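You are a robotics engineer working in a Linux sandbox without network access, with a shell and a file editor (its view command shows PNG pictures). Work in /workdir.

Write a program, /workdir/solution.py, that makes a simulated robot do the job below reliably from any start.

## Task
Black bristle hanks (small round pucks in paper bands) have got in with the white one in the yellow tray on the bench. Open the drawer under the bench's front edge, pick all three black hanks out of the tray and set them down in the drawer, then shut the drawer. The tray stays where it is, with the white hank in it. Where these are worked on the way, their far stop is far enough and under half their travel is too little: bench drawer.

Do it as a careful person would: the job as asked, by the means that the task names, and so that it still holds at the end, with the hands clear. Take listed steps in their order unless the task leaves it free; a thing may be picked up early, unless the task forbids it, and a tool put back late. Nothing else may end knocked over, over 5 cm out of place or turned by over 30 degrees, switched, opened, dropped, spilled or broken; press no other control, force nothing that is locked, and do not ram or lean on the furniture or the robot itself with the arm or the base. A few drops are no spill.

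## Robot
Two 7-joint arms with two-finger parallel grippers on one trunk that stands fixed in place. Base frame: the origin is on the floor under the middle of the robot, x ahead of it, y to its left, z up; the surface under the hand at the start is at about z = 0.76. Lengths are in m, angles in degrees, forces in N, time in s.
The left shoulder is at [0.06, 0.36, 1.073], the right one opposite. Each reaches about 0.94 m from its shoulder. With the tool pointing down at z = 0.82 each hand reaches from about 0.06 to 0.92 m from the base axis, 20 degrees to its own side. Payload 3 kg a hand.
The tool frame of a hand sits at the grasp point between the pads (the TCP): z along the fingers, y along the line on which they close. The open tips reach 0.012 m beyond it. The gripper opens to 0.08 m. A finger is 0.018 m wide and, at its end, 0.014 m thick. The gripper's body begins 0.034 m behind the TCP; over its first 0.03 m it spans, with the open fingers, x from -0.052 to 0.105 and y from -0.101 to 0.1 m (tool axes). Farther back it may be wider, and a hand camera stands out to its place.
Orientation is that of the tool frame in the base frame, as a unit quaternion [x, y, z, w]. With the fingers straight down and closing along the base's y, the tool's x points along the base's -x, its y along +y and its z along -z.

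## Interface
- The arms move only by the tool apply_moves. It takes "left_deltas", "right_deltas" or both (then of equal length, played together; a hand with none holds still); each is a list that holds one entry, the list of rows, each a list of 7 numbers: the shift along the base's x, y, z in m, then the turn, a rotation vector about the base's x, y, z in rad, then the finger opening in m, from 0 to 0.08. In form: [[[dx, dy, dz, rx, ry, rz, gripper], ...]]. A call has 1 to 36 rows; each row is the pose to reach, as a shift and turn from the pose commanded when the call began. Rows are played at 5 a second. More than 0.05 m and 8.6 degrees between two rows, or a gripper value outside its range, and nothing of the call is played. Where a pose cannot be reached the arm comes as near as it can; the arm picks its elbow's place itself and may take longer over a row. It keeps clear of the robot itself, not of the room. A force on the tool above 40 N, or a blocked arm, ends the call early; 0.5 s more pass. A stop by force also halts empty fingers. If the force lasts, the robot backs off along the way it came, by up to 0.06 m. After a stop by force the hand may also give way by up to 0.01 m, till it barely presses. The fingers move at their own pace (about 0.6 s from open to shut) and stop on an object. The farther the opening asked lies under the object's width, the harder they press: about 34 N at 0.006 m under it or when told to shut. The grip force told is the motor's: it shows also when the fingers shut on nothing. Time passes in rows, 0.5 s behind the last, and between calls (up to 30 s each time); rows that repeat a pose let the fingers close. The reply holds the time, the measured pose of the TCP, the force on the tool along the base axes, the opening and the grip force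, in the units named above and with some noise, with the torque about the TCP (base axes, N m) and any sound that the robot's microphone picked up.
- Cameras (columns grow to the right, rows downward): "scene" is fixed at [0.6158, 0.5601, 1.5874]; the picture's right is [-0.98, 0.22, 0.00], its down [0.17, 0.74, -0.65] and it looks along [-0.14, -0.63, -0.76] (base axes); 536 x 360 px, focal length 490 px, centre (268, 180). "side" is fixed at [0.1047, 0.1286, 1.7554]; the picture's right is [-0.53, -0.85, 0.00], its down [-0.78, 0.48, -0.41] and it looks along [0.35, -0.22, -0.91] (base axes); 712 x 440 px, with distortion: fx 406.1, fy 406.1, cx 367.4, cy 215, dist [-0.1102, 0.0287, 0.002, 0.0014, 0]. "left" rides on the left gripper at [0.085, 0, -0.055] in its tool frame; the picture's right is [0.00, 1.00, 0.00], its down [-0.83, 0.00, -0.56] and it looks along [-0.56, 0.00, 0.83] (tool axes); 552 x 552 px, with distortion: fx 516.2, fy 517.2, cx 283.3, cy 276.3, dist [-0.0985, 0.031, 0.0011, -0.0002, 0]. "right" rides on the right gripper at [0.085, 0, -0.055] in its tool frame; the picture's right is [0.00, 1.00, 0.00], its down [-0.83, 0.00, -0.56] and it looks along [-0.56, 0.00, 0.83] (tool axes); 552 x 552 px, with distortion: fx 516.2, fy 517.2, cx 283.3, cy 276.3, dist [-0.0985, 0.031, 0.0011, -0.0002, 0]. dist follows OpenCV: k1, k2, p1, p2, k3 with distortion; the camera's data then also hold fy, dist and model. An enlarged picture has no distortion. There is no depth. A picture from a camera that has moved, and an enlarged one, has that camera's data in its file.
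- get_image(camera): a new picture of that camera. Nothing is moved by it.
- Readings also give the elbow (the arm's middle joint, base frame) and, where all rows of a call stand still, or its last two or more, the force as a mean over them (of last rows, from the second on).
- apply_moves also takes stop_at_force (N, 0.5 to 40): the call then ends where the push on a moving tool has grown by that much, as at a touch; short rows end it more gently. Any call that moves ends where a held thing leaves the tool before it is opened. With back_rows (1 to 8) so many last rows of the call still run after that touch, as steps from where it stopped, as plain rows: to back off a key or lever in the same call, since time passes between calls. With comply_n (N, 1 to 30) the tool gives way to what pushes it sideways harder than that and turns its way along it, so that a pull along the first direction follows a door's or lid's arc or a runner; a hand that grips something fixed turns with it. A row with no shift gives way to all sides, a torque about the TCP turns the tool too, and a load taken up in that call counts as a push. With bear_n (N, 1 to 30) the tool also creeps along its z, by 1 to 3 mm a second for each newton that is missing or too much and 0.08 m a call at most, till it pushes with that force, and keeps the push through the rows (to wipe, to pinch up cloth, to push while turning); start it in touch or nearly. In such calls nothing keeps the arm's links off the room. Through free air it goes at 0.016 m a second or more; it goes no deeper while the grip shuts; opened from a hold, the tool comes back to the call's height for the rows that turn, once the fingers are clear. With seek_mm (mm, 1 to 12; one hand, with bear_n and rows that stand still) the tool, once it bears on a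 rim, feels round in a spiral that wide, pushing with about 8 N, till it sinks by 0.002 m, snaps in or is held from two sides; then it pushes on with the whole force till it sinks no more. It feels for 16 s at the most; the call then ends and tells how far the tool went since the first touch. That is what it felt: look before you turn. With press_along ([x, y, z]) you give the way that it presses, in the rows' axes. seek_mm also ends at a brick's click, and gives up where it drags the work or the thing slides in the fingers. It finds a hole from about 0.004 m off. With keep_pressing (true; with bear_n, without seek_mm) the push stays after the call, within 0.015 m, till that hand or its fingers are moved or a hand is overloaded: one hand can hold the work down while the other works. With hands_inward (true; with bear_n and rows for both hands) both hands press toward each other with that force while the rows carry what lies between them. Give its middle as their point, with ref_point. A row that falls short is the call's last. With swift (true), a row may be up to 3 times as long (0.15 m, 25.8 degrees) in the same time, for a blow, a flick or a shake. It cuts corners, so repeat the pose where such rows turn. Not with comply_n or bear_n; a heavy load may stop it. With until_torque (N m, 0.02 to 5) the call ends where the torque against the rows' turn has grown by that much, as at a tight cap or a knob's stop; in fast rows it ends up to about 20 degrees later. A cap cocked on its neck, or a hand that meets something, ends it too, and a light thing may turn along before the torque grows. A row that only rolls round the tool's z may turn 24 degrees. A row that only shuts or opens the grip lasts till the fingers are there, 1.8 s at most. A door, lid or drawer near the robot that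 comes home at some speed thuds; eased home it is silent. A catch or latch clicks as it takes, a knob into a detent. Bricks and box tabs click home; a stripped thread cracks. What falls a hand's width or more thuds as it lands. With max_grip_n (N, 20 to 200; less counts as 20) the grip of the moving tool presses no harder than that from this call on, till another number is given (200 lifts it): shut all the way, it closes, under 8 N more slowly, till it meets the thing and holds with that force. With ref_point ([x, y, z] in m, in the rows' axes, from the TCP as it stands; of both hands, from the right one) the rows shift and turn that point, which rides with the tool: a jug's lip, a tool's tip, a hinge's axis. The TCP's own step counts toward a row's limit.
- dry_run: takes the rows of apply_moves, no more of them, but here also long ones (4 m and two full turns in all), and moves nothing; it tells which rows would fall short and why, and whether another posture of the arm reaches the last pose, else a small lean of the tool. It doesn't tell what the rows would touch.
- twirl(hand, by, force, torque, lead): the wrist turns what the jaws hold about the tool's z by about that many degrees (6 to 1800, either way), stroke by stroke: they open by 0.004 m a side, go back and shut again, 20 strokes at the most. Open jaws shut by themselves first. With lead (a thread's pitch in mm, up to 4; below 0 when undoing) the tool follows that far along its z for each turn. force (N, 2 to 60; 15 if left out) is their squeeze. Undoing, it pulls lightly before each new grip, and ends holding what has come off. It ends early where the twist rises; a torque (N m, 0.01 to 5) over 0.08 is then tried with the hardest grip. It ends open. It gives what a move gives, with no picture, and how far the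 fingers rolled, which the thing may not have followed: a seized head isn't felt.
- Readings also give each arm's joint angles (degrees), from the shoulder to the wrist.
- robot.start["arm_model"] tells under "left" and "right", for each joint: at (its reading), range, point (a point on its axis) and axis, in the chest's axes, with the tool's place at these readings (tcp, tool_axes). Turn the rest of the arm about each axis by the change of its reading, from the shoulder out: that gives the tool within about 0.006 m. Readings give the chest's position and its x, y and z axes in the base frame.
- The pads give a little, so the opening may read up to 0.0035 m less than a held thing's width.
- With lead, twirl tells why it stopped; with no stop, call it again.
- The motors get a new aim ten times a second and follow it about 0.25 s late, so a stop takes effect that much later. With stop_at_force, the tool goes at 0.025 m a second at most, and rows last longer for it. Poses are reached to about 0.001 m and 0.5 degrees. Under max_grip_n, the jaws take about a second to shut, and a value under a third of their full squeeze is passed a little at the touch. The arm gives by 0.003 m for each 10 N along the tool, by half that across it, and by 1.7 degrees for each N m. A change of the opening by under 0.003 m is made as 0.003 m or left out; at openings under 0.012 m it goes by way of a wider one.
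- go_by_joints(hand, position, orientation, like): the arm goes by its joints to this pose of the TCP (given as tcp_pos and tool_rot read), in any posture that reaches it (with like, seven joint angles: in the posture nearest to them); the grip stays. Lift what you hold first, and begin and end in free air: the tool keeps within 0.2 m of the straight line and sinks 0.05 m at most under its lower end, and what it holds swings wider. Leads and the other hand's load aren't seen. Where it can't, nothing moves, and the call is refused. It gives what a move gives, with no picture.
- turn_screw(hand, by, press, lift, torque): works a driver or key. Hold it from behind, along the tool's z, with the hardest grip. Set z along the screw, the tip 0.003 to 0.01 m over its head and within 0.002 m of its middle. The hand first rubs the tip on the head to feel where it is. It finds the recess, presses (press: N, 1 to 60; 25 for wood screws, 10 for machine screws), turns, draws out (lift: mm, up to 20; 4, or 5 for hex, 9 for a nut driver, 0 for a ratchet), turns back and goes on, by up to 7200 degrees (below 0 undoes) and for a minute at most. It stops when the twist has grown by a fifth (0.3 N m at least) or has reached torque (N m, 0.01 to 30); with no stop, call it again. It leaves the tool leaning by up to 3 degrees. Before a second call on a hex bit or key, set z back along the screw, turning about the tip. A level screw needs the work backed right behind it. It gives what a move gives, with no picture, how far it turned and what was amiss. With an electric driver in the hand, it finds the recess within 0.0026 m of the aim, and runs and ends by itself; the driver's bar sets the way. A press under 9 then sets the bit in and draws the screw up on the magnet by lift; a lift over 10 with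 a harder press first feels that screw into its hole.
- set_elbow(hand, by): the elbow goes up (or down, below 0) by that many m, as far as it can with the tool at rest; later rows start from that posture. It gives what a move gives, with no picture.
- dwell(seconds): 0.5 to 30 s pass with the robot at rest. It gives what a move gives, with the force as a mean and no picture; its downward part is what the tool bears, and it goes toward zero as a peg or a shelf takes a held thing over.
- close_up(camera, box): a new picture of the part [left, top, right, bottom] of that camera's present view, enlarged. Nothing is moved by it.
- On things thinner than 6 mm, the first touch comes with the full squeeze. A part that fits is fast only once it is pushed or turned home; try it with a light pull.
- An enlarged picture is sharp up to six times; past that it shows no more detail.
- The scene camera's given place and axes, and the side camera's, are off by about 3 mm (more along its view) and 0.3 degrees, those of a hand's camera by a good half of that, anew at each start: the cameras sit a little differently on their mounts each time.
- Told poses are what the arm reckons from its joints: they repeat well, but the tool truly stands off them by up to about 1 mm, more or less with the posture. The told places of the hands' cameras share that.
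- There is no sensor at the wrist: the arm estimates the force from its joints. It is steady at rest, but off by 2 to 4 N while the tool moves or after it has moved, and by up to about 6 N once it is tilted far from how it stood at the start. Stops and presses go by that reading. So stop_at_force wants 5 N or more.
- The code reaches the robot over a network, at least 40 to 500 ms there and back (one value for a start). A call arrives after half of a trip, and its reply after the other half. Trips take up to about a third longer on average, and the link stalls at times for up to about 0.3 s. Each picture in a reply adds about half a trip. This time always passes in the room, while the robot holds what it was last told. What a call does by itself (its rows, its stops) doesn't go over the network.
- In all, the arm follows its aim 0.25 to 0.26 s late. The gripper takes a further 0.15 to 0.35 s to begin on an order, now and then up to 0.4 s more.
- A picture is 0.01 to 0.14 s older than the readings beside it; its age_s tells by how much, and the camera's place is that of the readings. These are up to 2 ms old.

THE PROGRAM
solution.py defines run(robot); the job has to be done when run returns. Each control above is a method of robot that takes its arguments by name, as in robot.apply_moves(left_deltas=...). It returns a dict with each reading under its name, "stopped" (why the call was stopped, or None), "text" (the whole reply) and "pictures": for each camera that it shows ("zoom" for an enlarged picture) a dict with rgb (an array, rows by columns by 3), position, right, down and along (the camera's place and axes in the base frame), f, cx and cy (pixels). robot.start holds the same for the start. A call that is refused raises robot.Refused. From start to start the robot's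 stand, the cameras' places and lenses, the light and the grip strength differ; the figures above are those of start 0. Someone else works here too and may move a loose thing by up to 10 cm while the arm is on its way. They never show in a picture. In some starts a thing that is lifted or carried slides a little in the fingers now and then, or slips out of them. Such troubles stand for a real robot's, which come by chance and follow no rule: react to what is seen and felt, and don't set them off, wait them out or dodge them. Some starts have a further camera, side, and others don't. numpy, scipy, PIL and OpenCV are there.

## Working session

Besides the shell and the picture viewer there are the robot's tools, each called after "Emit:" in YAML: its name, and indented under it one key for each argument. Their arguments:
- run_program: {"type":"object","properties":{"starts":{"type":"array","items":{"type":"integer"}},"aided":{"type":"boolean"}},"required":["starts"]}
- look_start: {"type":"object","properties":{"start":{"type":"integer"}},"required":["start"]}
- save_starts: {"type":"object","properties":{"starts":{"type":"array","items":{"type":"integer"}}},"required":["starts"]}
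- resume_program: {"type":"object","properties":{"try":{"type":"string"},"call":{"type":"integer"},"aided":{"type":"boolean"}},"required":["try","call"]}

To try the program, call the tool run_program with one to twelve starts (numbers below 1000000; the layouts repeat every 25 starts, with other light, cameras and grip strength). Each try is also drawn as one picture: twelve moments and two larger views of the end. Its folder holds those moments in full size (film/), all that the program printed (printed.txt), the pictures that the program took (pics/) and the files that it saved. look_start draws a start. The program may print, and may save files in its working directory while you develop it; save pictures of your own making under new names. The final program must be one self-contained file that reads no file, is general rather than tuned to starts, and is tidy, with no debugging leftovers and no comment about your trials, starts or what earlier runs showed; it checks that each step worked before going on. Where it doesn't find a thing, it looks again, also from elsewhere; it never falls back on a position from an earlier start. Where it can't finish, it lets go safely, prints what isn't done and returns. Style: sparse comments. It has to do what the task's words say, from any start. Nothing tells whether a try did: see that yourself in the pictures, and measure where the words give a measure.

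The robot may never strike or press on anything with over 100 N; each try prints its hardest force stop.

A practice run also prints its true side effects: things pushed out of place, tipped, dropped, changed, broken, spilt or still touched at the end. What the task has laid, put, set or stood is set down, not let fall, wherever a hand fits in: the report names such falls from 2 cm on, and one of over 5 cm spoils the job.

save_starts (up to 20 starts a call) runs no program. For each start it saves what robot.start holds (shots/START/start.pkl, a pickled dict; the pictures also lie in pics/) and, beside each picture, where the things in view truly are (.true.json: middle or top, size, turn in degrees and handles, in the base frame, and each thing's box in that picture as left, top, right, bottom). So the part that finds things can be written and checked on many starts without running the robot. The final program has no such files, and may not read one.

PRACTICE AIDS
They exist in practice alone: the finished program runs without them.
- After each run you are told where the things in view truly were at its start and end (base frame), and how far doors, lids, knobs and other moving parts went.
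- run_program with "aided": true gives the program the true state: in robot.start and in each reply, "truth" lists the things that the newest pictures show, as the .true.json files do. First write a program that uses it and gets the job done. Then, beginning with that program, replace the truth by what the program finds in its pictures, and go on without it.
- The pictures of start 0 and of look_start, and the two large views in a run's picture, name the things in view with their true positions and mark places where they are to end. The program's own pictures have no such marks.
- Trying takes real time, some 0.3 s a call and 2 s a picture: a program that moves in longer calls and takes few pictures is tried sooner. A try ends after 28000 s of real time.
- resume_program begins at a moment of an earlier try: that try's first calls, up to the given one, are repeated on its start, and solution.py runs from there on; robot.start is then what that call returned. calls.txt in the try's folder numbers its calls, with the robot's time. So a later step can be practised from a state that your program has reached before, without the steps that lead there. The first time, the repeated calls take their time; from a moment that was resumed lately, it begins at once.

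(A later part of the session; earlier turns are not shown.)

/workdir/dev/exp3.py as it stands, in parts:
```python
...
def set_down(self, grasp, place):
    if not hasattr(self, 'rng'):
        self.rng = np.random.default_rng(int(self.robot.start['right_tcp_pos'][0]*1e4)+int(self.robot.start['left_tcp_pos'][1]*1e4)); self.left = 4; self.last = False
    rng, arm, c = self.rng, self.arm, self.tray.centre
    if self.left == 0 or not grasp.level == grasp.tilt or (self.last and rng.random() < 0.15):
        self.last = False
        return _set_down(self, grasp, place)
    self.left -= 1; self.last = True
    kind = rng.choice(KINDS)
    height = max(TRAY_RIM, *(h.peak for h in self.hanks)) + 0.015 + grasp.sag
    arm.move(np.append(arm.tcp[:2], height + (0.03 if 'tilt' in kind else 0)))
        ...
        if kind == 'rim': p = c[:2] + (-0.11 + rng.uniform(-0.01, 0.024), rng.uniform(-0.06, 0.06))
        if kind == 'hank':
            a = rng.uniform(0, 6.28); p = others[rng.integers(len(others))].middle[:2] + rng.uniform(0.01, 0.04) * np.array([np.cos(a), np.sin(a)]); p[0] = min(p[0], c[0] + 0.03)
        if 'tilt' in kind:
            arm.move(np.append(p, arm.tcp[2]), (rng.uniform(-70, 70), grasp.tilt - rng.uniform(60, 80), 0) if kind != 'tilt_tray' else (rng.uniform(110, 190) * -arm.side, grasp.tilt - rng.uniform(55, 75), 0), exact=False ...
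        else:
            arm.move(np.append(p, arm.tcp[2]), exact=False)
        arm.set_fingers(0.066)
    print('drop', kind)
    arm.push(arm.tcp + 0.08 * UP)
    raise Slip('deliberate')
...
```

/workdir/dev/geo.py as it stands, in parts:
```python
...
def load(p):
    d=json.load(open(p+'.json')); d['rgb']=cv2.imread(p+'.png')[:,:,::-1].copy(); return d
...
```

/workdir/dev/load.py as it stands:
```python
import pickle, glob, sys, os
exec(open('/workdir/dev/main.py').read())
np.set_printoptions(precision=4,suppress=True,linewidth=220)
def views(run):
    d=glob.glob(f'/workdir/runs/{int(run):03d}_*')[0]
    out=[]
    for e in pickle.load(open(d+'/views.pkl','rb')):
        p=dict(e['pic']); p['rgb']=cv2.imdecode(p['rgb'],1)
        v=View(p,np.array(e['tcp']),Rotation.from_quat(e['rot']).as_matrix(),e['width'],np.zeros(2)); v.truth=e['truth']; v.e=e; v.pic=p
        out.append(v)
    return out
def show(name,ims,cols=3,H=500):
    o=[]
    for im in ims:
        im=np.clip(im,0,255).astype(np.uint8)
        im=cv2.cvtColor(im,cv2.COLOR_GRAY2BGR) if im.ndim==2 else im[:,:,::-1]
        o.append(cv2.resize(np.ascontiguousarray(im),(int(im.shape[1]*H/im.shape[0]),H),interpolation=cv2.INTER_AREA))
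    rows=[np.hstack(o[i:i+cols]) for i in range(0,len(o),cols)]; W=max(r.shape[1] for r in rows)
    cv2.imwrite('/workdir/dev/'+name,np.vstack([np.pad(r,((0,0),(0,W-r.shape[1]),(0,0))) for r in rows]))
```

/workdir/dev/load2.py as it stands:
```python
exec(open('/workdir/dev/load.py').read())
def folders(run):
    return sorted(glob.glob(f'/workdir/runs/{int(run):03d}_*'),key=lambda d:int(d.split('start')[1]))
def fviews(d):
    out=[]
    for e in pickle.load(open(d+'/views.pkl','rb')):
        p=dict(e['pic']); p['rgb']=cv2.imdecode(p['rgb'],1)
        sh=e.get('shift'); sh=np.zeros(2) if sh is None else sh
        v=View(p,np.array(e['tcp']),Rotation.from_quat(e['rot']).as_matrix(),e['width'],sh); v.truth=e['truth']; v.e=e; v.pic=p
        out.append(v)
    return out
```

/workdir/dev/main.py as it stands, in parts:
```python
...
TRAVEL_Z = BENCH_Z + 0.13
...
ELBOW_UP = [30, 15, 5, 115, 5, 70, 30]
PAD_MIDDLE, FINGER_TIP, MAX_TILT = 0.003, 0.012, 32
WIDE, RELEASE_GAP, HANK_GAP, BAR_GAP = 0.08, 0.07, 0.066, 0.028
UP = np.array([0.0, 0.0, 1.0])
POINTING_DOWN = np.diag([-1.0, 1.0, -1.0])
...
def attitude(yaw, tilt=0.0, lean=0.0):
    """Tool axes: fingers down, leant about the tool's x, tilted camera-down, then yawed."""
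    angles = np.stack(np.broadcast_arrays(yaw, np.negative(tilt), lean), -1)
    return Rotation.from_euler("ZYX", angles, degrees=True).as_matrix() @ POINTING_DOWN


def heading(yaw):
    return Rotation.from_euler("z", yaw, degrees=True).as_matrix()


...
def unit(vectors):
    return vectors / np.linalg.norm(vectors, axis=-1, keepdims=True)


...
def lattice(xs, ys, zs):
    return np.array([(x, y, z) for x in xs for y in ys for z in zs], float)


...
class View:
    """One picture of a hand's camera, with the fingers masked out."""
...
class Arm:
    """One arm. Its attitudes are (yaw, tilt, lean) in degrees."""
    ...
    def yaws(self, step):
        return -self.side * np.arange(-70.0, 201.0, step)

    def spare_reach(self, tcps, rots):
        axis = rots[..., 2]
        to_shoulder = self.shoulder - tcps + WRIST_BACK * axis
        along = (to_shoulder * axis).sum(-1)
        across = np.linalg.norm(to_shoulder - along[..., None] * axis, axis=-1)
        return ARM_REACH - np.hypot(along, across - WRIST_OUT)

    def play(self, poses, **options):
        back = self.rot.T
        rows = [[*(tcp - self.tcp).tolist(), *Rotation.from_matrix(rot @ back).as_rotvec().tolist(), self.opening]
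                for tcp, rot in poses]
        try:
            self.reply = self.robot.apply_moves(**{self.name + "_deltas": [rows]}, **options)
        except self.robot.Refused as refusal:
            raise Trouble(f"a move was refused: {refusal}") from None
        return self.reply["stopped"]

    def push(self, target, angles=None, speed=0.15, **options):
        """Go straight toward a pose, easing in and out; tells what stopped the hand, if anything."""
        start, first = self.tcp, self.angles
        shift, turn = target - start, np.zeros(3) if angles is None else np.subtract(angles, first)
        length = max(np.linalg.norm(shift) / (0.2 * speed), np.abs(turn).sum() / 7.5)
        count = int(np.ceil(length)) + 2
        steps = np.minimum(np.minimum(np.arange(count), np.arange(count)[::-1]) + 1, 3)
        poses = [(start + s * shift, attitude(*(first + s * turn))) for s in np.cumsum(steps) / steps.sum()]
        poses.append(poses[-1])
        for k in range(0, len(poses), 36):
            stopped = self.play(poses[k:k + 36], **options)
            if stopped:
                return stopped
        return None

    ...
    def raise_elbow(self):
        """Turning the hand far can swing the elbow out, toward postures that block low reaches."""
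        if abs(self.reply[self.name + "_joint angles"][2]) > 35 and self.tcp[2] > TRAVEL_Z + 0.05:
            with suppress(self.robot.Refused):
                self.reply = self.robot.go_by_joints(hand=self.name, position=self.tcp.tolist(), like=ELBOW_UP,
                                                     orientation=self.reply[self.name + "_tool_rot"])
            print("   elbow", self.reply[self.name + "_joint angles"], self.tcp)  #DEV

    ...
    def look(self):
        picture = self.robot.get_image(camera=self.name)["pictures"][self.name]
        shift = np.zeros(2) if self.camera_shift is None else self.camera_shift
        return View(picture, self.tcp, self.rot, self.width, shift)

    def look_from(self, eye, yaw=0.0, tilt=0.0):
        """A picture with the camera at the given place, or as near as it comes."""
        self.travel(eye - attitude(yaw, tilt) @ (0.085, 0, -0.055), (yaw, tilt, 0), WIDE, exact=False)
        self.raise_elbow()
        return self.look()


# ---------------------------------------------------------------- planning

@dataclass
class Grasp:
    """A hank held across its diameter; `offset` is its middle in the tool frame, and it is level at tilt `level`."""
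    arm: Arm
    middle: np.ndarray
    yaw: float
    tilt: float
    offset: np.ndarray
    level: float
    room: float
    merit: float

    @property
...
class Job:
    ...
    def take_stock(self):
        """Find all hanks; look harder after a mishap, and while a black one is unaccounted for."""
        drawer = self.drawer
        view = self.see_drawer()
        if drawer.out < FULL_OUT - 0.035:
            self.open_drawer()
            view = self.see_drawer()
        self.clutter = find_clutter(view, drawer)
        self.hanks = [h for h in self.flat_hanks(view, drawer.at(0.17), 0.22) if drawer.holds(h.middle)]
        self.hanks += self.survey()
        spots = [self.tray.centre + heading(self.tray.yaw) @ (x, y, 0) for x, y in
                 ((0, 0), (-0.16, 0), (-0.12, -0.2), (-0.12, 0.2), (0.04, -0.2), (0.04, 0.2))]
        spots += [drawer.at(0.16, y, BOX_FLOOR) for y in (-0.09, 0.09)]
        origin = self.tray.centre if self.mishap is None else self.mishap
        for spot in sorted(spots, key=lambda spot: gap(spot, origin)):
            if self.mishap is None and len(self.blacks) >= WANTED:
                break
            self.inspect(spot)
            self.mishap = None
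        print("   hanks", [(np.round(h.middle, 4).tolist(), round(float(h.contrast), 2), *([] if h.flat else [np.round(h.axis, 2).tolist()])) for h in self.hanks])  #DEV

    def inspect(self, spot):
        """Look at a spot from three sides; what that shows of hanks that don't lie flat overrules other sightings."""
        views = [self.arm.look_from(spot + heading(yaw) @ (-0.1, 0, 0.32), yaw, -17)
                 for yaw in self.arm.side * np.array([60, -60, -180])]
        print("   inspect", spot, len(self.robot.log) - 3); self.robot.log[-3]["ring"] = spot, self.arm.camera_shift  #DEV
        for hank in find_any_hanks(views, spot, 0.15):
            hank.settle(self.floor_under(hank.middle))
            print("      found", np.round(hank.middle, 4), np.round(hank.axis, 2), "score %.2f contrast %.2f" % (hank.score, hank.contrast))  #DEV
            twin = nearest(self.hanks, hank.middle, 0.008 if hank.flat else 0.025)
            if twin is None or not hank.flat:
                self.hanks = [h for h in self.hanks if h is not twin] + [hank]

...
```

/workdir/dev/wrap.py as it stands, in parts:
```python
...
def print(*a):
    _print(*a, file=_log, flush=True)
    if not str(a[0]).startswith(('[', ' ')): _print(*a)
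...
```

Emit:
run_program:
  starts: [40,41]
  aided: true

```text
start 40: the program ran to its end; ended at 510 s after 198 calls; force stops 0; side effects: black hank/cap tipped; picture: runs/015_start40/film.png
truly, at the start (base frame, m): bench drawer middle [0.658, -0.02, 0.669], slid to 0.0 (shut 0.0, open 0.25); black bristle hank middle [0.705, -0.006, 0.778], turned -90.0 degrees; black bristle hank middle [0.705, 0.078, 0.778], turned -90.0 degrees; black bristle hank middle [0.805, -0.006, 0.778], turned -90.0 degrees; paper band middle [0.705, 0.078, 0.778], turned -90.0 degrees; paper band middle [0.705, -0.006, 0.778], turned -90.0 degrees; bristle hank middle [0.85, 0.372, 0.774], turned -20.0 degrees; paper band middle [0.85, 0.372, 0.774], turned -20.0 degrees; bristle hank middle [0.805, 0.078, 0.778], turned -90.0 degrees; paper band middle [0.805, 0.078, 0.778], turned -90.0 degrees; yellow hank tray middle [0.753, 0.036, 0.782], turned -90.0 degrees; black feeder lever middle [0.922, 0.314, 0.831], turned to -0.0 degrees (shut 0.0, open 8.0); bristle hank middle [0.868, 0.435, 0.774], turned -90.0 degrees; paper band middle [0.868, 0.435, 0.774], turned -90.0 degrees; blue rod lock knob middle [0.969, 0.314, 0.996], turned to -0.0 degrees (shut 0.0, open 120.0); paper band middle [0.805, -0.006, 0.778], turned -90.0 degrees
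truly, at the end (base frame, m): bench drawer middle [0.658, -0.02, 0.669], slid to 0.0 (shut 0.0, open 0.25); black bristle hank middle [0.683, 0.053, 0.662], turned -32.0 degrees; black bristle hank middle [0.695, -0.127, 0.662], turned -135.0 degrees; black bristle hank middle [0.634, -0.098, 0.662], turned 10.0 degrees
truly, parts that move: bench drawer slides from 0 (shut) to 250 (open) mm: 0 at the start, 0 to 242.9 on the way, 0 at the end; black feeder lever turns from 0 (shut) to 8 (open) degrees: -0 at the start, -0 to -0 on the way, -0 at the end; blue rod lock knob turns from 0 (shut) to 120 (open) degrees: -0 at the start, -0 to -0 on the way, -0 at the end; taped feeder weight slides from 50 (shut) to 158 (open) mm: 49.4 at the start, 49.4 to 49.4 on the way, 49.4 at the end; picker slide slides from 0 (shut) to 22 (open) mm: -0 at the start, -0 to -0 on the way, -0 at the end; white clamp lever turns from 0 (shut) to 60 (open) degrees: 0 at the start, 0 to 0 on the way, 0 at the end
drop drop
Moving a hank: deliberate
drop rim
Moving a hank: deliberate
drop tilt_tray
Moving a hank: deliberate
drop drop
Moving a hank: deliberate
cpu 25.3

start 41: the program ran to its end; ended at 741 s after 339 calls; force stops 0; side effects: black hank/cap tipped; black hank/cap was dropped, not set down; picture: runs/015_start41/film.png
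truly, at the start (base frame, m): bench drawer middle [0.708, -0.07, 0.669], slid to 0.0 (shut 0.0, open 0.25); black bristle hank middle [0.755, -0.056, 0.778], turned -90.0 degrees; black bristle hank middle [0.755, 0.028, 0.778], turned -90.0 degrees; black bristle hank middle [0.855, -0.056, 0.778], turned -90.0 degrees; paper band middle [0.755, 0.028, 0.778], turned -90.0 degrees; paper band middle [0.755, -0.056, 0.778], turned -90.0 degrees; yellow hank tray middle [0.803, -0.014, 0.782], turned -90.0 degrees; bristle hank middle [0.855, 0.028, 0.778], turned -90.0 degrees; paper band middle [0.855, 0.028, 0.778], turned -90.0 degrees
truly, at the end (base frame, m): bench drawer middle [0.708, -0.07, 0.669], slid to 0.0 (shut 0.0, open 0.25); black bristle hank middle [0.735, -0.162, 0.662], turned -94.0 degrees; black bristle hank middle [0.743, 0.03, 0.778], turned -90.0 degrees; black bristle hank middle [0.747, -0.011, 0.662], turned -120.0 degrees
truly, parts that move: bench drawer slides from 0 (shut) to 250 (open) mm: 0 at the start, 0 to 243.1 on the way, 0 at the end; blue rod lock knob turns from 0 (shut) to 120 (open) degrees: -0 at the start, -0 to -0 on the way, -0 at the end; taped feeder weight slides from 50 (shut) to 158 (open) mm: 49.4 at the start, 49.4 to 49.4 on the way, 49.4 at the end; black feeder lever turns from 0 (shut) to 8 (open) degrees: -0 at the start, -0 to -0 on the way, -0 at the end; picker slide slides from 0 (shut) to 22 (open) mm: -0 at the start, -0 to -0 on the way, -0 at the end; white clamp lever turns from 0 (shut) to 60 (open) degrees: 0 at the start, 0 to 0 on the way, 0 at the end
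drop hank
Moving a hank: deliberate
drop tilt_tray
Moving a hank: deliberate
drop rim
Moving a hank: deliberate
drop corner
Moving a hank: deliberate
Moving a hank: the fingers did not close on a hank
Moving a hank: the fingers did not close on a hank
Moving a hank: stopped in row 3 (right hand): the force on the tool changed by as much as was asked; the commanded pose now lies on the row's line, as far along as the tool got
Moving a hank: stopped in row 2 (left hand): the force on the tool changed by as much as was asked; the commanded pose now lies on the row's line, as far along as the tool got
Moving a hank: the hanks are no longer as they were seen
Moving a hank: the hanks are no longer as they were seen
Moving a hank: no finger gets at the hank
Moving a hank: the hanks are no longer as they were seen
Moving a hank: stopped in row 3 (left hand): the force on the tool changed by as much as was asked; the commanded pose now lies on the row's line, as far along as the tool got
Not done: moving all black hanks into the drawer: only 2 of 3 are seen lying in the drawer.
cpu 77.0
```

```bash
cd /workdir/dev; cat > lg.sh <<'EOF'
#!/bin/bash
# short log: lg.sh RUNFOLDER [from-pattern]
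grep -v '^\[.*\(image\|t=\)' ../runs/$1/log.txt | grep -v 'drawer out\|camera shift\|   drawer \|elbow' | sed "s/('brist[^)]*),\? \?//g; s/('bench[^)]*),\? \?//g; s/('yello[^)]*),\? \?//g; s/'black', //g" | grep -v 'truth \[\]' | cut -c1-${2:-330}
EOF
chmod +x lg.sh; ./lg.sh 015_start41 | head -120
```

```text
      truth [(0.755, -0.056, 0.778, 0), (0.755, 0.028, 0.778, 0), (0.855, -0.056, 0.778, 0), ]
   hanks [([0.5082, 0.0794, 0.662], 0.3), ([0.8559, 0.0274, 0.778], 0.49), ([0.7556, 0.0279, 0.778], -0.7), ([0.8552, -0.0562, 0.778], -0.45), ([0.7554, -0.0559, 0.778], -0.57)]
   grasp right 50.0 -8.0 -8 room 0.007539486512541771
   set-down [ 0.463 -0.16   0.662] 35.0 room 0.0137 tilt -8.0
drop hank
Moving a hank: deliberate
      truth [(0.77, -0.037, 0.778, 0)]
   inspect [ 0.80450004 -0.01400001  0.76      ] 14
      found [0.853  0.0283 0.778 ] [0. 0. 1.] score 0.94 contrast 0.31
      found [ 0.8509 -0.054   0.778 ] [0. 0. 1.] score 0.94 contrast -0.52
      found [ 0.766  -0.0343  0.7896] [0. 0. 1.] score 0.93 contrast -0.60
      found [ 0.8609 -0.1321  0.7895] [ 0.01 -0.88  0.48] score 0.90 contrast 0.16
      found [ 0.9041 -0.0404  0.7929] [0.77 0.01 0.64] score 0.90 contrast -0.11
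      found [0.7557 0.0268 0.778 ] [0. 0. 1.] score 0.89 contrast -0.64
      found [0.9031 0.032  0.793 ] [ 0.78 -0.01  0.63] score 0.88 contrast -0.18
      found [ 0.8872 -0.0096  0.8144] [ 0.77 -0.02  0.64] score 0.87 contrast -0.09
      found [ 0.957  -0.132   0.8116] [0.7  0.06 0.71] score 0.81 contrast -0.30
      found [ 0.9451 -0.0825  0.7888] [ 0.75 -0.04  0.66] score 0.77 contrast -0.08
      found [ 0.8354 -0.0993  0.7935] [ 0.06 -0.88  0.48] score 0.76 contrast 0.22
      found [0.815  0.067  0.8031] [-0.01  0.99  0.15] score 0.76 contrast -0.18
      found [0.8375 0.0693 0.7921] [0.03 0.98 0.18] score 0.76 contrast -0.49
      found [0.73   0.0679 0.7919] [-0.    0.99  0.16] score 0.75 contrast -0.15
      found [0.7713 0.0642 0.8227] [-0.01  0.99  0.17] score 0.73 contrast -0.10
      found [ 0.6798 -0.0187  0.7866] [1.   0.02 0.05] score 0.72 contrast -0.40
      found [ 0.9341 -0.0334  0.8006] [ 0.76 -0.03  0.65] score 0.69 contrast -0.09
      found [0.9361 0.0343 0.8002] [ 0.76 -0.03  0.65] score 0.68 contrast -0.16
      found [0.7325 0.0956 0.805 ] [-0.    0.99  0.16] score 0.66 contrast -0.45
   hanks [([0.5081, 0.0793, 0.662], 0.3), ([0.8559, 0.0273, 0.778], 0.5), ([0.7554, 0.0279, 0.778], -0.68), ([0.8555, -0.0561, 0.778], -0.44), ([0.766, -0.0343, 0.7896], -0.6, [0.0, 0.0, 1.0]), ([0.8609, -0.1321, 0.7895], 0.16, [0.01, -0.88, 0.48]), ([0.9041, -0.0404, 0.7929], -0.11, [0.77, 0.01, 0.64]), ([0.9031, 0.032, 0.793],
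   grasp right 70.0 -4.0 -4 room 0.007892429828643799
   set-down [ 0.473 -0.16   0.662] 35.0 room 0.0127 tilt -4.0
   confirm 0.9 [ 0.0043 -0.0046 -0.0092]
drop tilt_tray
Moving a hank: deliberate
      truth [(0.762, -0.04, 0.778, 0)]
   inspect [ 0.80400008 -0.01350003  0.76      ] 20
      found [0.8504 0.0283 0.778 ] [0. 0. 1.] score 0.94 contrast 0.30
      found [ 0.8524 -0.0542  0.778 ] [0. 0. 1.] score 0.94 contrast -0.54
      found [ 0.7599 -0.0386  0.778 ] [0. 0. 1.] score 0.93 contrast -0.55
      found [0.754  0.0278 0.778 ] [0. 0. 1.] score 0.91 contrast -0.60
      found [ 0.9025 -0.0482  0.7929] [0.77 0.01 0.64] score 0.90 contrast -0.07
      found [ 0.863  -0.1315  0.7895] [ 0.01 -0.88  0.48] score 0.88 contrast 0.19
      found [ 0.9035 -0.0219  0.7929] [ 0.77 -0.01  0.64] score 0.88 contrast -0.16
      found [0.9096 0.0163 0.793 ] [ 0.77 -0.    0.64] score 0.88 contrast -0.14
      found [ 0.8876 -0.0061  0.8146] [ 0.76 -0.    0.65] score 0.87 contrast -0.16
      found [ 0.9512 -0.1165  0.8175] [0.74 0.11 0.66] score 0.81 contrast -0.34
      found [ 0.9505 -0.1545  0.8175] [0.72 0.01 0.69] score 0.79 contrast -0.21
      found [ 0.8279 -0.1052  0.7935] [ 0.   -0.9   0.45] score 0.77 contrast -0.22
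      found [ 0.9439 -0.084   0.7889] [ 0.76 -0.01  0.65] score 0.77 contrast -0.11
      found [0.8402 0.0691 0.792 ] [0.03 0.99 0.17] score 0.76 contrast -0.24
      found [0.8118 0.0659 0.8086] [-0.02  0.99  0.15] score 0.75 contrast -0.15
      found [0.7295 0.0687 0.7919] [0.01 0.99 0.16] score 0.75 contrast -0.11
      found [0.6796 0.0258 0.7867] [ 1.   -0.01  0.05] score 0.74 contrast -0.37
      found [ 0.6798 -0.0049  0.7867] [1.   0.   0.05] score 0.73 contrast -0.40
      found [0.73   0.0948 0.8095] [0.01 0.99 0.16] score 0.66 contrast -0.52
   hanks [([0.508, 0.0795, 0.662], 0.3), ([0.8558, 0.0275, 0.778], 0.5), ([0.7553, 0.0282, 0.778], -0.68), ([0.8552, -0.0559, 0.778], -0.45), ([0.7618, -0.0404, 0.778], -0.53), ([0.9025, -0.0482, 0.7929], -0.07, [0.77, 0.01, 0.64]), ([0.863, -0.1315, 0.7895], 0.19, [0.01, -0.88, 0.48]), ([0.9035, -0.0219, 0.7929], -0.16, [0.77, 
   grasp right -50.0 0.0 0 room 0.007099417070950426
   set-down [ 0.483 -0.161  0.662] -40.0 room 0.0148 tilt 0.0
drop rim
Moving a hank: deliberate
      truth [(0.79, -0.054, 0.778, 180)]
   inspect [ 0.6445001  -0.01400003  0.76      ] 26
      found [0.7538 0.0274 0.778 ] [0. 0. 1.] score 0.90 contrast -0.75
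      found [ 0.7894 -0.055   0.778 ] [0. 0. 1.] score 0.72 contrast -0.68
   hanks [([0.5081, 0.0795, 0.662], 0.3), ([0.7558, 0.0282, 0.778], -0.71), ([0.8561, 0.0276, 0.778], 0.5), ([0.8554, -0.056, 0.778], -0.38), ([0.7913, -0.0543, 0.778], -0.53)]
   grasp right 50.0 4.0 4 room 0.00669378787279129
   set-down [ 0.483 -0.161  0.662] -40.0 room 0.013 tilt 4.0
drop corner
Moving a hank: deliberate
      truth [(0.727, 0.049, 0.778, 0)]
   inspect [ 0.8045001  -0.01450003  0.76      ] 32
      found [ 0.7881 -0.0524  0.778 ] [0. 0. 1.] score 0.95 contrast -0.71
      found [0.8533 0.0282 0.778 ] [0. 0. 1.] score 0.94 contrast 0.30
      found [ 0.8951 -0.0437  0.8045] [0.77 0.02 0.64] score 0.90 contrast -0.05
      found [ 0.853  -0.0542  0.778 ] [0. 0. 1.] score 0.90 contrast -0.35
      found [ 0.8657 -0.1334  0.7895] [ 0.02 -0.87  0.49] score 0.90 contrast 0.29
      found [0.9059 0.0151 0.7929] [ 0.77 -0.01  0.64] score 0.89 contrast -0.10
      found [0.7276 0.0476 0.778 ] [0. 0. 1.] score 0.89 contrast -0.80
      found [ 0.949  -0.1193  0.8202] [0.74 0.11 0.67] score 0.81 contrast -0.01
      found [ 0.9561 -0.1513  0.8067] [0.76 0.1  0.65] score 0.80 contrast -0.40
      found [ 0.9505 -0.0877  0.7889] [0.76 0.   0.65] score 0.78 contrast -0.05
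      found [ 0.8242 -0.1089  0.7935] [-0.02 -0.9   0.43] score 0.76 contrast -0.08
      found [0.8376 0.0687 0.7922] [0.04 0.98 0.19] score 0.75 contrast -0.44
      found [0.6797 0.0251 0.7866] [ 1.   -0.01  0.04] score 0.73 contrast -0.37
      found [ 0.6801 -0.011   0.7867] [1.   0.03 0.05] score 0.72 contrast -0.37
      found [ 0.9349 -0.0326  0.8001] [ 0.75 -0.04  0.66] score 0.68 contrast -0.10
      found [0.9341 0.0351 0.8016] [ 0.76 -0.03  0.65] score 0.68 contrast -0.10
      found [0.7309 0.0945 0.8106] [0.   0.99 0.16] score 0.66 contrast -0.46
      found [0.815  0.0987 0.788 ] [0.   0.99 0.17] score 0.66 contrast -0.09
   hanks [([0.5082, 0.0795, 0.662], 0.3), ([0.8561, 0.0273, 0.778], 0.5), ([0.7282, 0.0488, 0.778], -0.87), ([0.8555, -0.056, 0.778], -0.38), ([0.7911, -0.0542, 0.778], -0.56), ([0.8951, -0.0437, 0.8045], -0.05, [0.77, 0.02, 0.64]), ([0.8657, -0.1334, 0.7895], 0.29, [0.02, -0.87, 0.49]), ([0.9059, 0.0151, 0.7929], -0.1, [0.77, -
   grasp right 90.0 32.0 -67 room 0.004605806462274074
   set-down [ 0.433 -0.145  0.674] 5.0 room 0.0198 tilt -32.0
   confirm 0.67 [-0.007  -0.0052  0.0043]
Moving a hank: the fingers did not close on a hank
   inspect [0.6845001  0.18599997 0.76      ] 38
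      found [0.8321 0.04   0.8047] [0. 0. 1.] score 0.89 contrast 0.34
      found [0.7321 0.042  0.789 ] [-0.22  0.44  0.87] score 0.83 contrast -0.82
      found [0.7167 0.0595 0.8015] [ 0.11 -0.22  0.97] score 0.82 contrast -0.82
      found [0.6766 0.0471 0.7886] [ 0.97 -0.    0.24] score 0.72 contrast -0.84
      found [0.8069 0.0704 0.7927] [ 0.06 -0.97  0.25] score 0.71 contrast -0.64
      found [0.7831 0.0759 0.8052] [ 0.01 -0.98  0.22] score 0.69 contrast -0.51
      found [0.6758 0.0464 0.8257] [0.96 0.01 0.27] score 0.69 contrast -0.12
      found [0.8173 0.0778 0.8174] [-0.06 -0.98  0.18] score 0.68 contrast -0.59
      found [0.8076 0.1001 0.7883] [-0.   -0.98  0.21] score 0.66 contrast -0.66
      found [0.7578 0.1018 0.7883] [-0.01 -0.98  0.2 ] score 0.66 contrast -0.70
      found [0.7529 0.0732 0.7924] [-0.   -0.98  0.21] score 0.66 contrast -0.64
      found [0.7301 0.1077 0.8212] [-0.01 -0.98  0.2 ] score 0.65 contrast -0.71
      found [0.7843 0.1055 0.8111] [ 0.01 -0.98  0.21] score 0.65 contrast -0.59
   hanks [([0.5081, 0.0794, 0.662], 0.3), ([0.8559, 0.0277, 0.778], 0.5), ([0.8555, -0.056, 0.778], -0.38), ([0.791, -0.0542, 0.778], -0.56), ([0.8321, 0.04, 0.8047], 0.34, [0.0, 0.0, 1.0]), ([0.7321, 0.042, 0.789], -0.82, [-0.22, 0.44, 0.87]), ([0.7167, 0.0595, 0.8015], -0.82, [0.11, -0.22, 0.97]), ([0.6766, 0.0471, 0.7886], -0
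   grasp right 0.0 -16.0 58 room 0.004925529576791343
   set-down [ 0.493 -0.176  0.672] -40.0 room 0.0118 tilt 32.0
   confirm 0.68 [-0.0027 -0.0085 -0.0028]
Moving a hank: the fingers did not close on a hank
   inspect [ 0.64450004 -0.01450004  0.76      ] 44
      found [0.7282 0.047  0.778 ] [0. 0. 1.] score 0.84 contrast -0.89
      found [ 0.7895 -0.0542  0.778 ] [0. 0. 1.] score 0.69 contrast -0.74
   hanks [([0.5081, 0.0795, 0.662], 0.3), ([0.856, 0.0275, 0.778], 0.5), ([0.7282, 0.0488, 0.778], -0.87), ([0.8555, -0.056, 0.778], -0.38), ([0.7913, -0.0542, 0.778], -0.55)]
   grasp right -45.0 12.0 12 room 0.007311338093131781
   set-down [ 0.493 -0.161  0.662] -40.0 room 0.0136 tilt 12.0
   touch at [-0.0001 -0.0002 -0.0026]
      truth [(0.492, -0.162, 0.662, 180)]
```

```bash
cd /workdir/dev; cat > rings.py <<'EOF'
exec(open('load2.py').read())
def ringsets(d):
    E=pickle.load(open(d+'/views.pkl','rb')); out=[]
    for i,e in enumerate(E):
        if 'ring' in e:
            spot,shift=e['ring']; vs=[]
            for f in E[i:i+3]:
                p=dict(f['pic']); p['rgb']=cv2.imdecode(p['rgb'],1)
                v=View(p,np.array(f['tcp']),Rotation.from_quat(f['rot']).as_matrix(),f['width'],shift); v.truth=f['truth']; v.e=f; vs.append(v)
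            T={tuple(t['centre']):t for v in vs for t in (v.truth or []) if t['name'].endswith('bristle hank')}
            out.append((i,spot,vs,list(T.values())))
    return out
EOF
cat > t5.py <<'EOF'
exec(open('rings.py').read())
ims=[]
for d in folders(15):
    for k,(i,spot,vs,T) in enumerate(ringsets(d)):
        print(d[-7:],i,spot,[np.round(v.eye-spot,3).tolist() for v in vs], [int(x) for x in vs[2].e['tcp']][:0])
        if (d[-2:],k) in (('40',2),('41',0),('41',4)): ims+=[v.rgb for v in vs]
show('m.png',ims,3,400)
EOF
python3 t5.py; grep -n "image right #1[456]" -B3 ../runs/015_start41/log.txt | cut -c1-250
```

```text
start40 14 [0.594  0.0345 0.76  ] [[-0.05, 0.089, 0.319], [-0.053, -0.088, 0.321], [0.102, -0.002, 0.319]] []
start40 20 [0.5935 0.0345 0.76  ] [[-0.05, 0.088, 0.32], [-0.052, -0.088, 0.32], [0.101, -0.002, 0.32]] []
start40 29 [0.754 0.034 0.76 ] [[-0.065, 0.083, 0.321], [-0.073, 0.074, 0.32], [-0.075, 0.072, 0.32]] []
start40 35 [0.5935 0.034  0.76  ] [[-0.05, 0.089, 0.32], [-0.053, -0.087, 0.32], [0.102, -0.003, 0.32]] []
start41 14 [ 0.8045 -0.014   0.76  ] [[-0.126, 0.054, 0.325], [-0.127, 0.05, 0.324], [-0.129, 0.046, 0.323]] []
start41 20 [ 0.804  -0.0135  0.76  ] [[-0.126, 0.054, 0.324], [-0.127, 0.048, 0.324], [-0.13, 0.045, 0.324]] []
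start41 26 [ 0.6445 -0.014   0.76  ] [[-0.049, 0.086, 0.319], [-0.05, -0.086, 0.32], [0.101, -0.002, 0.318]] []
start41 32 [ 0.8045 -0.0145  0.76  ] [[-0.125, 0.055, 0.325], [-0.127, 0.05, 0.324], [-0.129, 0.045, 0.323]] []
start41 38 [0.6845 0.186  0.76  ] [[-0.066, -0.033, 0.323], [-0.07, -0.036, 0.322], [-0.072, -0.039, 0.322]] []
start41 44 [ 0.6445 -0.0145  0.76  ] [[-0.049, 0.086, 0.319], [-0.05, -0.087, 0.32], [0.101, -0.003, 0.319]] []
start41 56 [ 0.805 -0.013  0.76 ] [[-0.125, 0.053, 0.325], [-0.127, 0.049, 0.323], [-0.129, 0.046, 0.323]] []
start41 68 [ 0.805  -0.0125  0.76  ] [[-0.141, -0.043, 0.325], [-0.143, -0.038, 0.324], [-0.145, -0.034, 0.324]] []
start41 74 [ 0.805  -0.0125  0.76  ] [[-0.142, -0.042, 0.326], [-0.143, -0.038, 0.325], [-0.145, -0.034, 0.324]] []
start41 80 [ 0.805 -0.012  0.76 ] [[-0.142, -0.042, 0.325], [-0.144, -0.037, 0.325], [-0.145, -0.033, 0.324]] []
start41 85 [ 0.805  -0.0125  0.76  ] [[-0.141, -0.043, 0.325], [-0.142, -0.039, 0.324], [-0.143, -0.035, 0.323]] []
start41 91 [ 0.8045 -0.0125  0.76  ] [[-0.142, -0.042, 0.326], [-0.142, -0.038, 0.326], [-0.144, -0.035, 0.325]] []
start41 97 [ 0.8045 -0.0125  0.76  ] [[-0.143, -0.042, 0.326], [-0.144, -0.037, 0.325], [-0.145, -0.034, 0.325]] []
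67-[52] t=118.2 r n=10 {} p=[0.6997, -0.0151, 1.0354] F=[-0.7, -0.5, 0.1] w=0.0797 g=0.0 q=[33, 34, -7, 73, 4, 71, 25] 
68-[53] image right #13
69-[54] t=121.0 r n=14 {} p=[0.7434, 0.0018, 1.0181] F=[0.3, -1.1, 0.6] w=0.0797 g=0.1 q=[28, 60, -7, 30, 13, 93, 55] 
70:[55] image right #14
71-[56] t=122.6 r n=17 {} p=[0.7437, -0.0006, 1.017] F=[0.6, -0.5, 0.7] w=0.0797 g=0.0 q=[27, 63, -5, 26, 11, 95, 54] 
72:[57] image right #15
73-[58] t=124.1 r n=32 {} p=[0.7422, -0.0014, 1.0168] F=[0.2, 1.0, 0.6] w=0.0797 g=0.1 q=[27, 63, -4, 25, 11, 96, 51] 
74:[59] image right #16
```

View /workdir/dev/m.png

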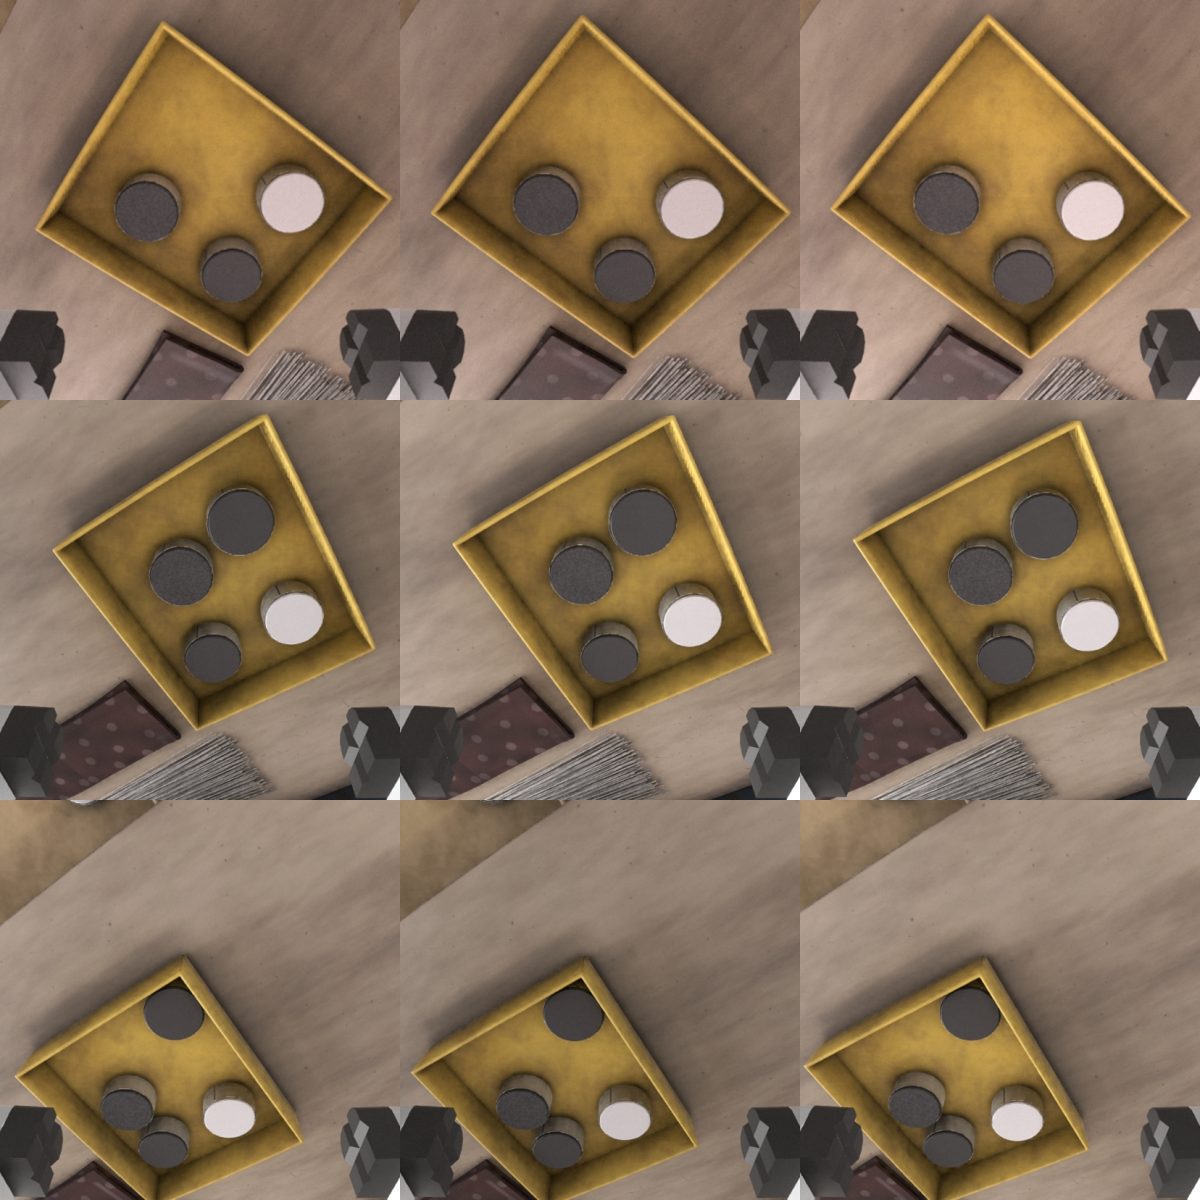

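```bash
cd /workdir/dev; python3 - <<'EOF'
s=open('main.py').read()
def rep(a,b,n=1):
    global s
    assert s.count(a)==n,(a,s.count(a))
    s=s.replace(a,b)
def between(a,b,new):
    global s
    i=s.index(a); j=s.index(b,i)
    s=s[:i]+new+s[j:]
rep("PAD_MIDDLE, FINGER_TIP, MAX_TILT = 0.003, 0.012, 32\n","PAD_MIDDLE, FINGER_TIP, MAX_TILT = 0.003, 0.012, 32\nCAMERA_AT, CAMERA_ALONG = np.array([0.085, 0.0, -0.055]), np.array([-0.56, 0.0, 0.83])\n")
rep("eye - attitude(yaw, tilt) @ (0.085, 0, -0.055)","eye - attitude(yaw, tilt) @ CAMERA_AT")
rep('''    def play(self, poses, **options):''','''    def drawn_in(self, tcp, rot):
        """The pose, moved toward the shoulder as far as it is out of reach."""
        lacking = max(0.005 - self.spare_reach(tcp, rot), 0)
        return tcp + lacking * unit((self.shoulder - tcp) * (1, 1, 0)), rot

    def play(self, poses, **options):''')
rep('''        poses = [(start + s * shift, attitude(*(first + s * turn))) for s in np.cumsum(steps) / steps.sum()]
''','''        shares = np.cumsum(steps) / steps.sum()
        poses = [self.drawn_in(start + s * shift, attitude(*(first + s * turn))) for s in shares]
''')
rep('''        self.raise_elbow()
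        return self.look()
''','''        self.raise_elbow()
        return self.look()

    def look_round(self, spot):
        """Three pictures of a spot from directions that lie well apart, within the arm's reach."""
        yaw, tilt, _ = lattice(self.yaws(10), np.arange(-60, 1, 4), (0,)).T
        rots = attitude(yaw, tilt)
        sights = rots @ CAMERA_ALONG
        eyes = spot - 0.34 * sights
        tcps = eyes - rots @ CAMERA_AT
        good = np.flatnonzero((self.spare_reach(tcps, rots) > 0.02) & (tcps[:, 2] > TRAVEL_Z))
        if len(good) < 3:
            return []
        trios = np.sort(np.random.default_rng(0).choice(good, (5000, 3)))
        apart = np.linalg.norm(sights[trios] - sights[np.roll(trios, 1, 1)], axis=-1).min(1)
        best = (np.minimum(apart, 0.6) - 0.3 * sights[trios, 2].max(1) + 5e-4 * tilt[trios].sum(1)).argmax()
        return [self.look_from(eyes[k], yaw[k], tilt[k]) for k in trios[best]] if apart[best] > 0.3 else []
''')
rep('''        views = [self.arm.look_from(spot + heading(yaw) @ (-0.1, 0, 0.32), yaw, -17)
                 for yaw in self.arm.side * np.array([60, -60, -180])]
''','''        views = self.arm.look_round(spot)
        if not views:
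            return
''')
open('main.py','w').write(s)
EOF
cat > t6.py <<'EOF'
exec(open('load2.py').read())
class R: pass
r=R(); r.start=pickle.load(open(glob.glob('/workdir/shots/0/start.pkl')[0],'rb'))
for name,c in (('right',(0.803,-0.014)),('right',(0.753,0.036)),('left',(0.753,0.086)),('left',(0.803,-0.014))):
    a=Arm(r,name); a.look_from=lambda e,y,t:(e,y,t)
    spots=[np.array([c[0]+x,c[1]+y,0.76]) for x,y in ((0, 0), (-0.16, 0), (-0.12, -0.2), (-0.12, 0.2), (0.04, -0.2), (0.04, 0.2))]+[np.array([c[0]-0.251-0.243+0.16,c[1]-0.056+y,0.648]) for y in (-0.09,0.09)]
    for s in spots:
        print(name,s,[(np.round(e-s,2).tolist(),int(y),int(t)) for e,y,t in a.look_round(s)])
EOF
python3 t6.py
```

```text
right [ 0.803 -0.014  0.76 ] [([-0.19, -0.03, 0.28], 10, 0), ([-0.03, -0.19, 0.28], 80, 0), ([0.08, 0.01, 0.33], 190, -20)]
right [ 0.643 -0.014  0.76 ] [([-0.13, 0.02, 0.32], -10, -12), ([0.03, -0.15, 0.31], 100, -8), ([0.15, 0.03, 0.31], 190, -8)]
right [ 0.683 -0.214  0.76 ] [([-0.06, 0.16, 0.29], -70, -4), ([-0.16, -0.06, 0.29], 20, -4), ([0.1, -0.11, 0.31], 130, -8)]
right [0.683 0.186 0.76 ] [([-0.19, 0.03, 0.28], -10, 0), ([-0.1, -0.16, 0.28], 60, 0), ([0.06, 0.01, 0.34], 190, -24)]
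right [ 0.843 -0.214  0.76 ] [([-0.09, 0.15, 0.29], -60, -4), ([-0.09, -0.15, 0.29], 60, -4), ([0.08, 0.03, 0.33], 200, -20)]
right [0.843 0.186 0.76 ] []
right [ 0.469 -0.16   0.648] [([-0.06, 0.11, 0.32], -60, -12), ([-0.07, -0.08, 0.32], 50, -16), ([0.1, 0.02, 0.32], 190, -16)]
right [0.469 0.02  0.648] [([-0.06, 0.11, 0.32], -60, -12), ([-0.07, -0.08, 0.32], 50, -16), ([0.1, 0.02, 0.32], 190, -16)]
right [0.753 0.036 0.76 ] [([-0.14, 0.05, 0.31], -20, -8), ([-0.06, -0.16, 0.29], 70, -4), ([0.08, 0.03, 0.33], 200, -20)]
right [0.593 0.036 0.76 ] [([-0.13, 0.11, 0.29], -40, -4), ([-0.03, -0.15, 0.31], 80, -8), ([0.15, -0.0, 0.31], 180, -8)]
right [ 0.633 -0.164  0.76 ] [([-0.05, 0.14, 0.31], -70, -8), ([-0.13, -0.11, 0.29], 40, -4), ([0.17, 0.03, 0.29], 190, -4)]
right [0.633 0.236 0.76 ] [([-0.19, 0.03, 0.28], -10, 0), ([-0.1, -0.16, 0.28], 60, 0), ([0.06, 0.02, 0.34], 200, -24)]
right [ 0.793 -0.164  0.76 ] [([-0.11, 0.1, 0.31], -40, -8), ([-0.1, -0.11, 0.31], 50, -8), ([0.1, 0.02, 0.32], 190, -16)]
right [0.793 0.236 0.76 ] []
right [ 0.419 -0.11   0.648] [([-0.06, 0.11, 0.32], -60, -12), ([-0.07, -0.08, 0.32], 50, -16), ([0.1, 0.02, 0.32], 190, -16)]
right [0.419 0.07  0.648] [([-0.06, 0.11, 0.32], -60, -12), ([-0.07, -0.08, 0.32], 50, -16), ([0.1, 0.02, 0.32], 190, -16)]
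left [0.753 0.086 0.76 ] [([-0.05, -0.14, 0.31], 70, -8), ([-0.11, 0.1, 0.31], -40, -8), ([0.1, 0.04, 0.32], -160, -16)]
left [0.593 0.086 0.76 ] [([-0.11, -0.13, 0.29], 50, -4), ([0.07, 0.13, 0.31], -120, -8), ([0.16, -0.06, 0.29], -200, -4)]
left [ 0.633 -0.114  0.76 ] [([-0.12, -0.04, 0.32], 20, -12), ([0.0, 0.13, 0.32], -90, -12), ([0.12, -0.04, 0.32], -200, -12)]
left [0.633 0.286 0.76 ] [([-0.13, -0.11, 0.29], 40, -4), ([0.0, 0.17, 0.29], -90, -4), ([0.17, 0.0, 0.29], -180, -4)]
left [ 0.793 -0.114  0.76 ] [([-0.15, 0.12, 0.28], -40, 0), ([-0.14, -0.05, 0.31], -160, -60), ([0.03, -0.01, 0.34], -200, -28)]
left [0.793 0.286 0.76 ] [([-0.07, -0.13, 0.31], 60, -8), ([-0.07, 0.13, 0.31], -60, -8), ([0.13, 0.07, 0.31], -150, -8)]
left [ 0.419 -0.06   0.648] [([-0.06, -0.11, 0.32], 60, -12), ([-0.07, 0.08, 0.32], -50, -16), ([0.1, -0.02, 0.32], -190, -16)]
left [0.419 0.12  0.648] [([-0.06, -0.11, 0.32], 60, -12), ([-0.07, 0.08, 0.32], -50, -16), ([0.1, -0.02, 0.32], -190, -16)]
left [ 0.803 -0.014  0.76 ] [([-0.19, 0.0, 0.28], 0, 0), ([-0.03, 0.19, 0.28], -80, 0), ([0.06, 0.01, 0.34], -170, -24)]
left [ 0.643 -0.014  0.76 ] [([-0.13, -0.11, 0.29], 40, -4), ([-0.06, 0.16, 0.29], -70, -4), ([0.14, 0.05, 0.31], -160, -8)]
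left [ 0.683 -0.214  0.76 ] [([-0.19, 0.0, 0.28], 0, 0), ([-0.07, 0.18, 0.28], -70, 0), ([0.03, -0.01, 0.34], -200, -28)]
left [0.683 0.186 0.76 ] [([-0.09, -0.15, 0.29], 60, -4), ([-0.06, 0.16, 0.29], -70, -4), ([0.17, 0.0, 0.29], -180, -4)]
left [ 0.843 -0.214  0.76 ] []
left [0.843 0.186 0.76 ] [([-0.15, -0.09, 0.29], 30, -4), ([-0.11, 0.13, 0.29], -50, -4), ([0.07, 0.04, 0.33], -150, -20)]
left [ 0.469 -0.16   0.648] [([-0.06, -0.11, 0.32], 60, -12), ([-0.08, 0.1, 0.32], -50, -12), ([0.13, 0.0, 0.32], -180, -12)]
left [0.469 0.02  0.648] [([-0.06, -0.11, 0.32], 60, -12), ([-0.07, 0.08, 0.32], -50, -16), ([0.1, -0.02, 0.32], -190, -16)]
```

```bash
cd /workdir/dev; python3 - <<'EOF'
s=open('main.py').read()
def rep(a,b,n=1):
    global s
    assert s.count(a)==n,(a,s.count(a))
    s=s.replace(a,b)
def between(a,b,new):
    global s
    i=s.index(a); j=s.index(b,i)
    s=s[:i]+new+s[j:]
rep("np.arange(-60, 1, 4), (0,))","np.arange(-MAX_TILT, 1, 4), (0,))")
rep('''        spots = [self.tray.centre + heading(self.tray.yaw) @ (x, y, 0) for x, y in
                 ((0, 0), (-0.16, 0), (-0.12, -0.2), (-0.12, 0.2), (0.04, -0.2), (0.04, 0.2))]
''','''        spots = [self.tray.centre + (x, y, 0) for x, y in ((0, 0), (-0.15, 0), (-0.15, -0.18), (-0.15, 0.18))]
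''')
open('main.py','w').write(s)
EOF
cat >> exp3.py <<'EOF'
_inspect = Job.inspect; _any = find_any_hanks
def find_any_hanks(views, spot, half):
    T = list({tuple(t['centre']): t for e in ROBOT.log[-3:] for t in e['truth'] if t['name'].endswith('bristle hank')}.values())
    out = []
    for h in _any(views, spot, half):
        if any(np.linalg.norm(h.middle - t['centre']) < 0.012 for t in T): out.append(h)
        else: print('FALSE', np.round(h.middle, 3), np.round(h.axis, 2), round(h.score, 2), round(h.contrast, 2))
    return out
def inspect(self, spot):
    global ROBOT
    ROBOT = self.robot
    return _inspect(self, spot)
Job.inspect = inspect
EOF
sed -i "s/print('drop', kind)/print(' drop', kind)/; s/self.left = 4/self.left = 6/" exp3.py
sed -i 's/if not str(a\[0\]).startswith((.\[., . .)): _print(\*a)/if not str(a[0]).startswith(("[", " ")) and "deliberate" not in str(a[-1]): _print(*a)/' wrap.py; grep -n deliberate wrap.py
cat main.py exp3.py wrap.py > ../solution.py; python3 -m py_compile ../solution.py
```

```text
33:    if not str(a[0]).startswith(("[", " ")) and "deliberate" not in str(a[-1]): _print(*a)
```

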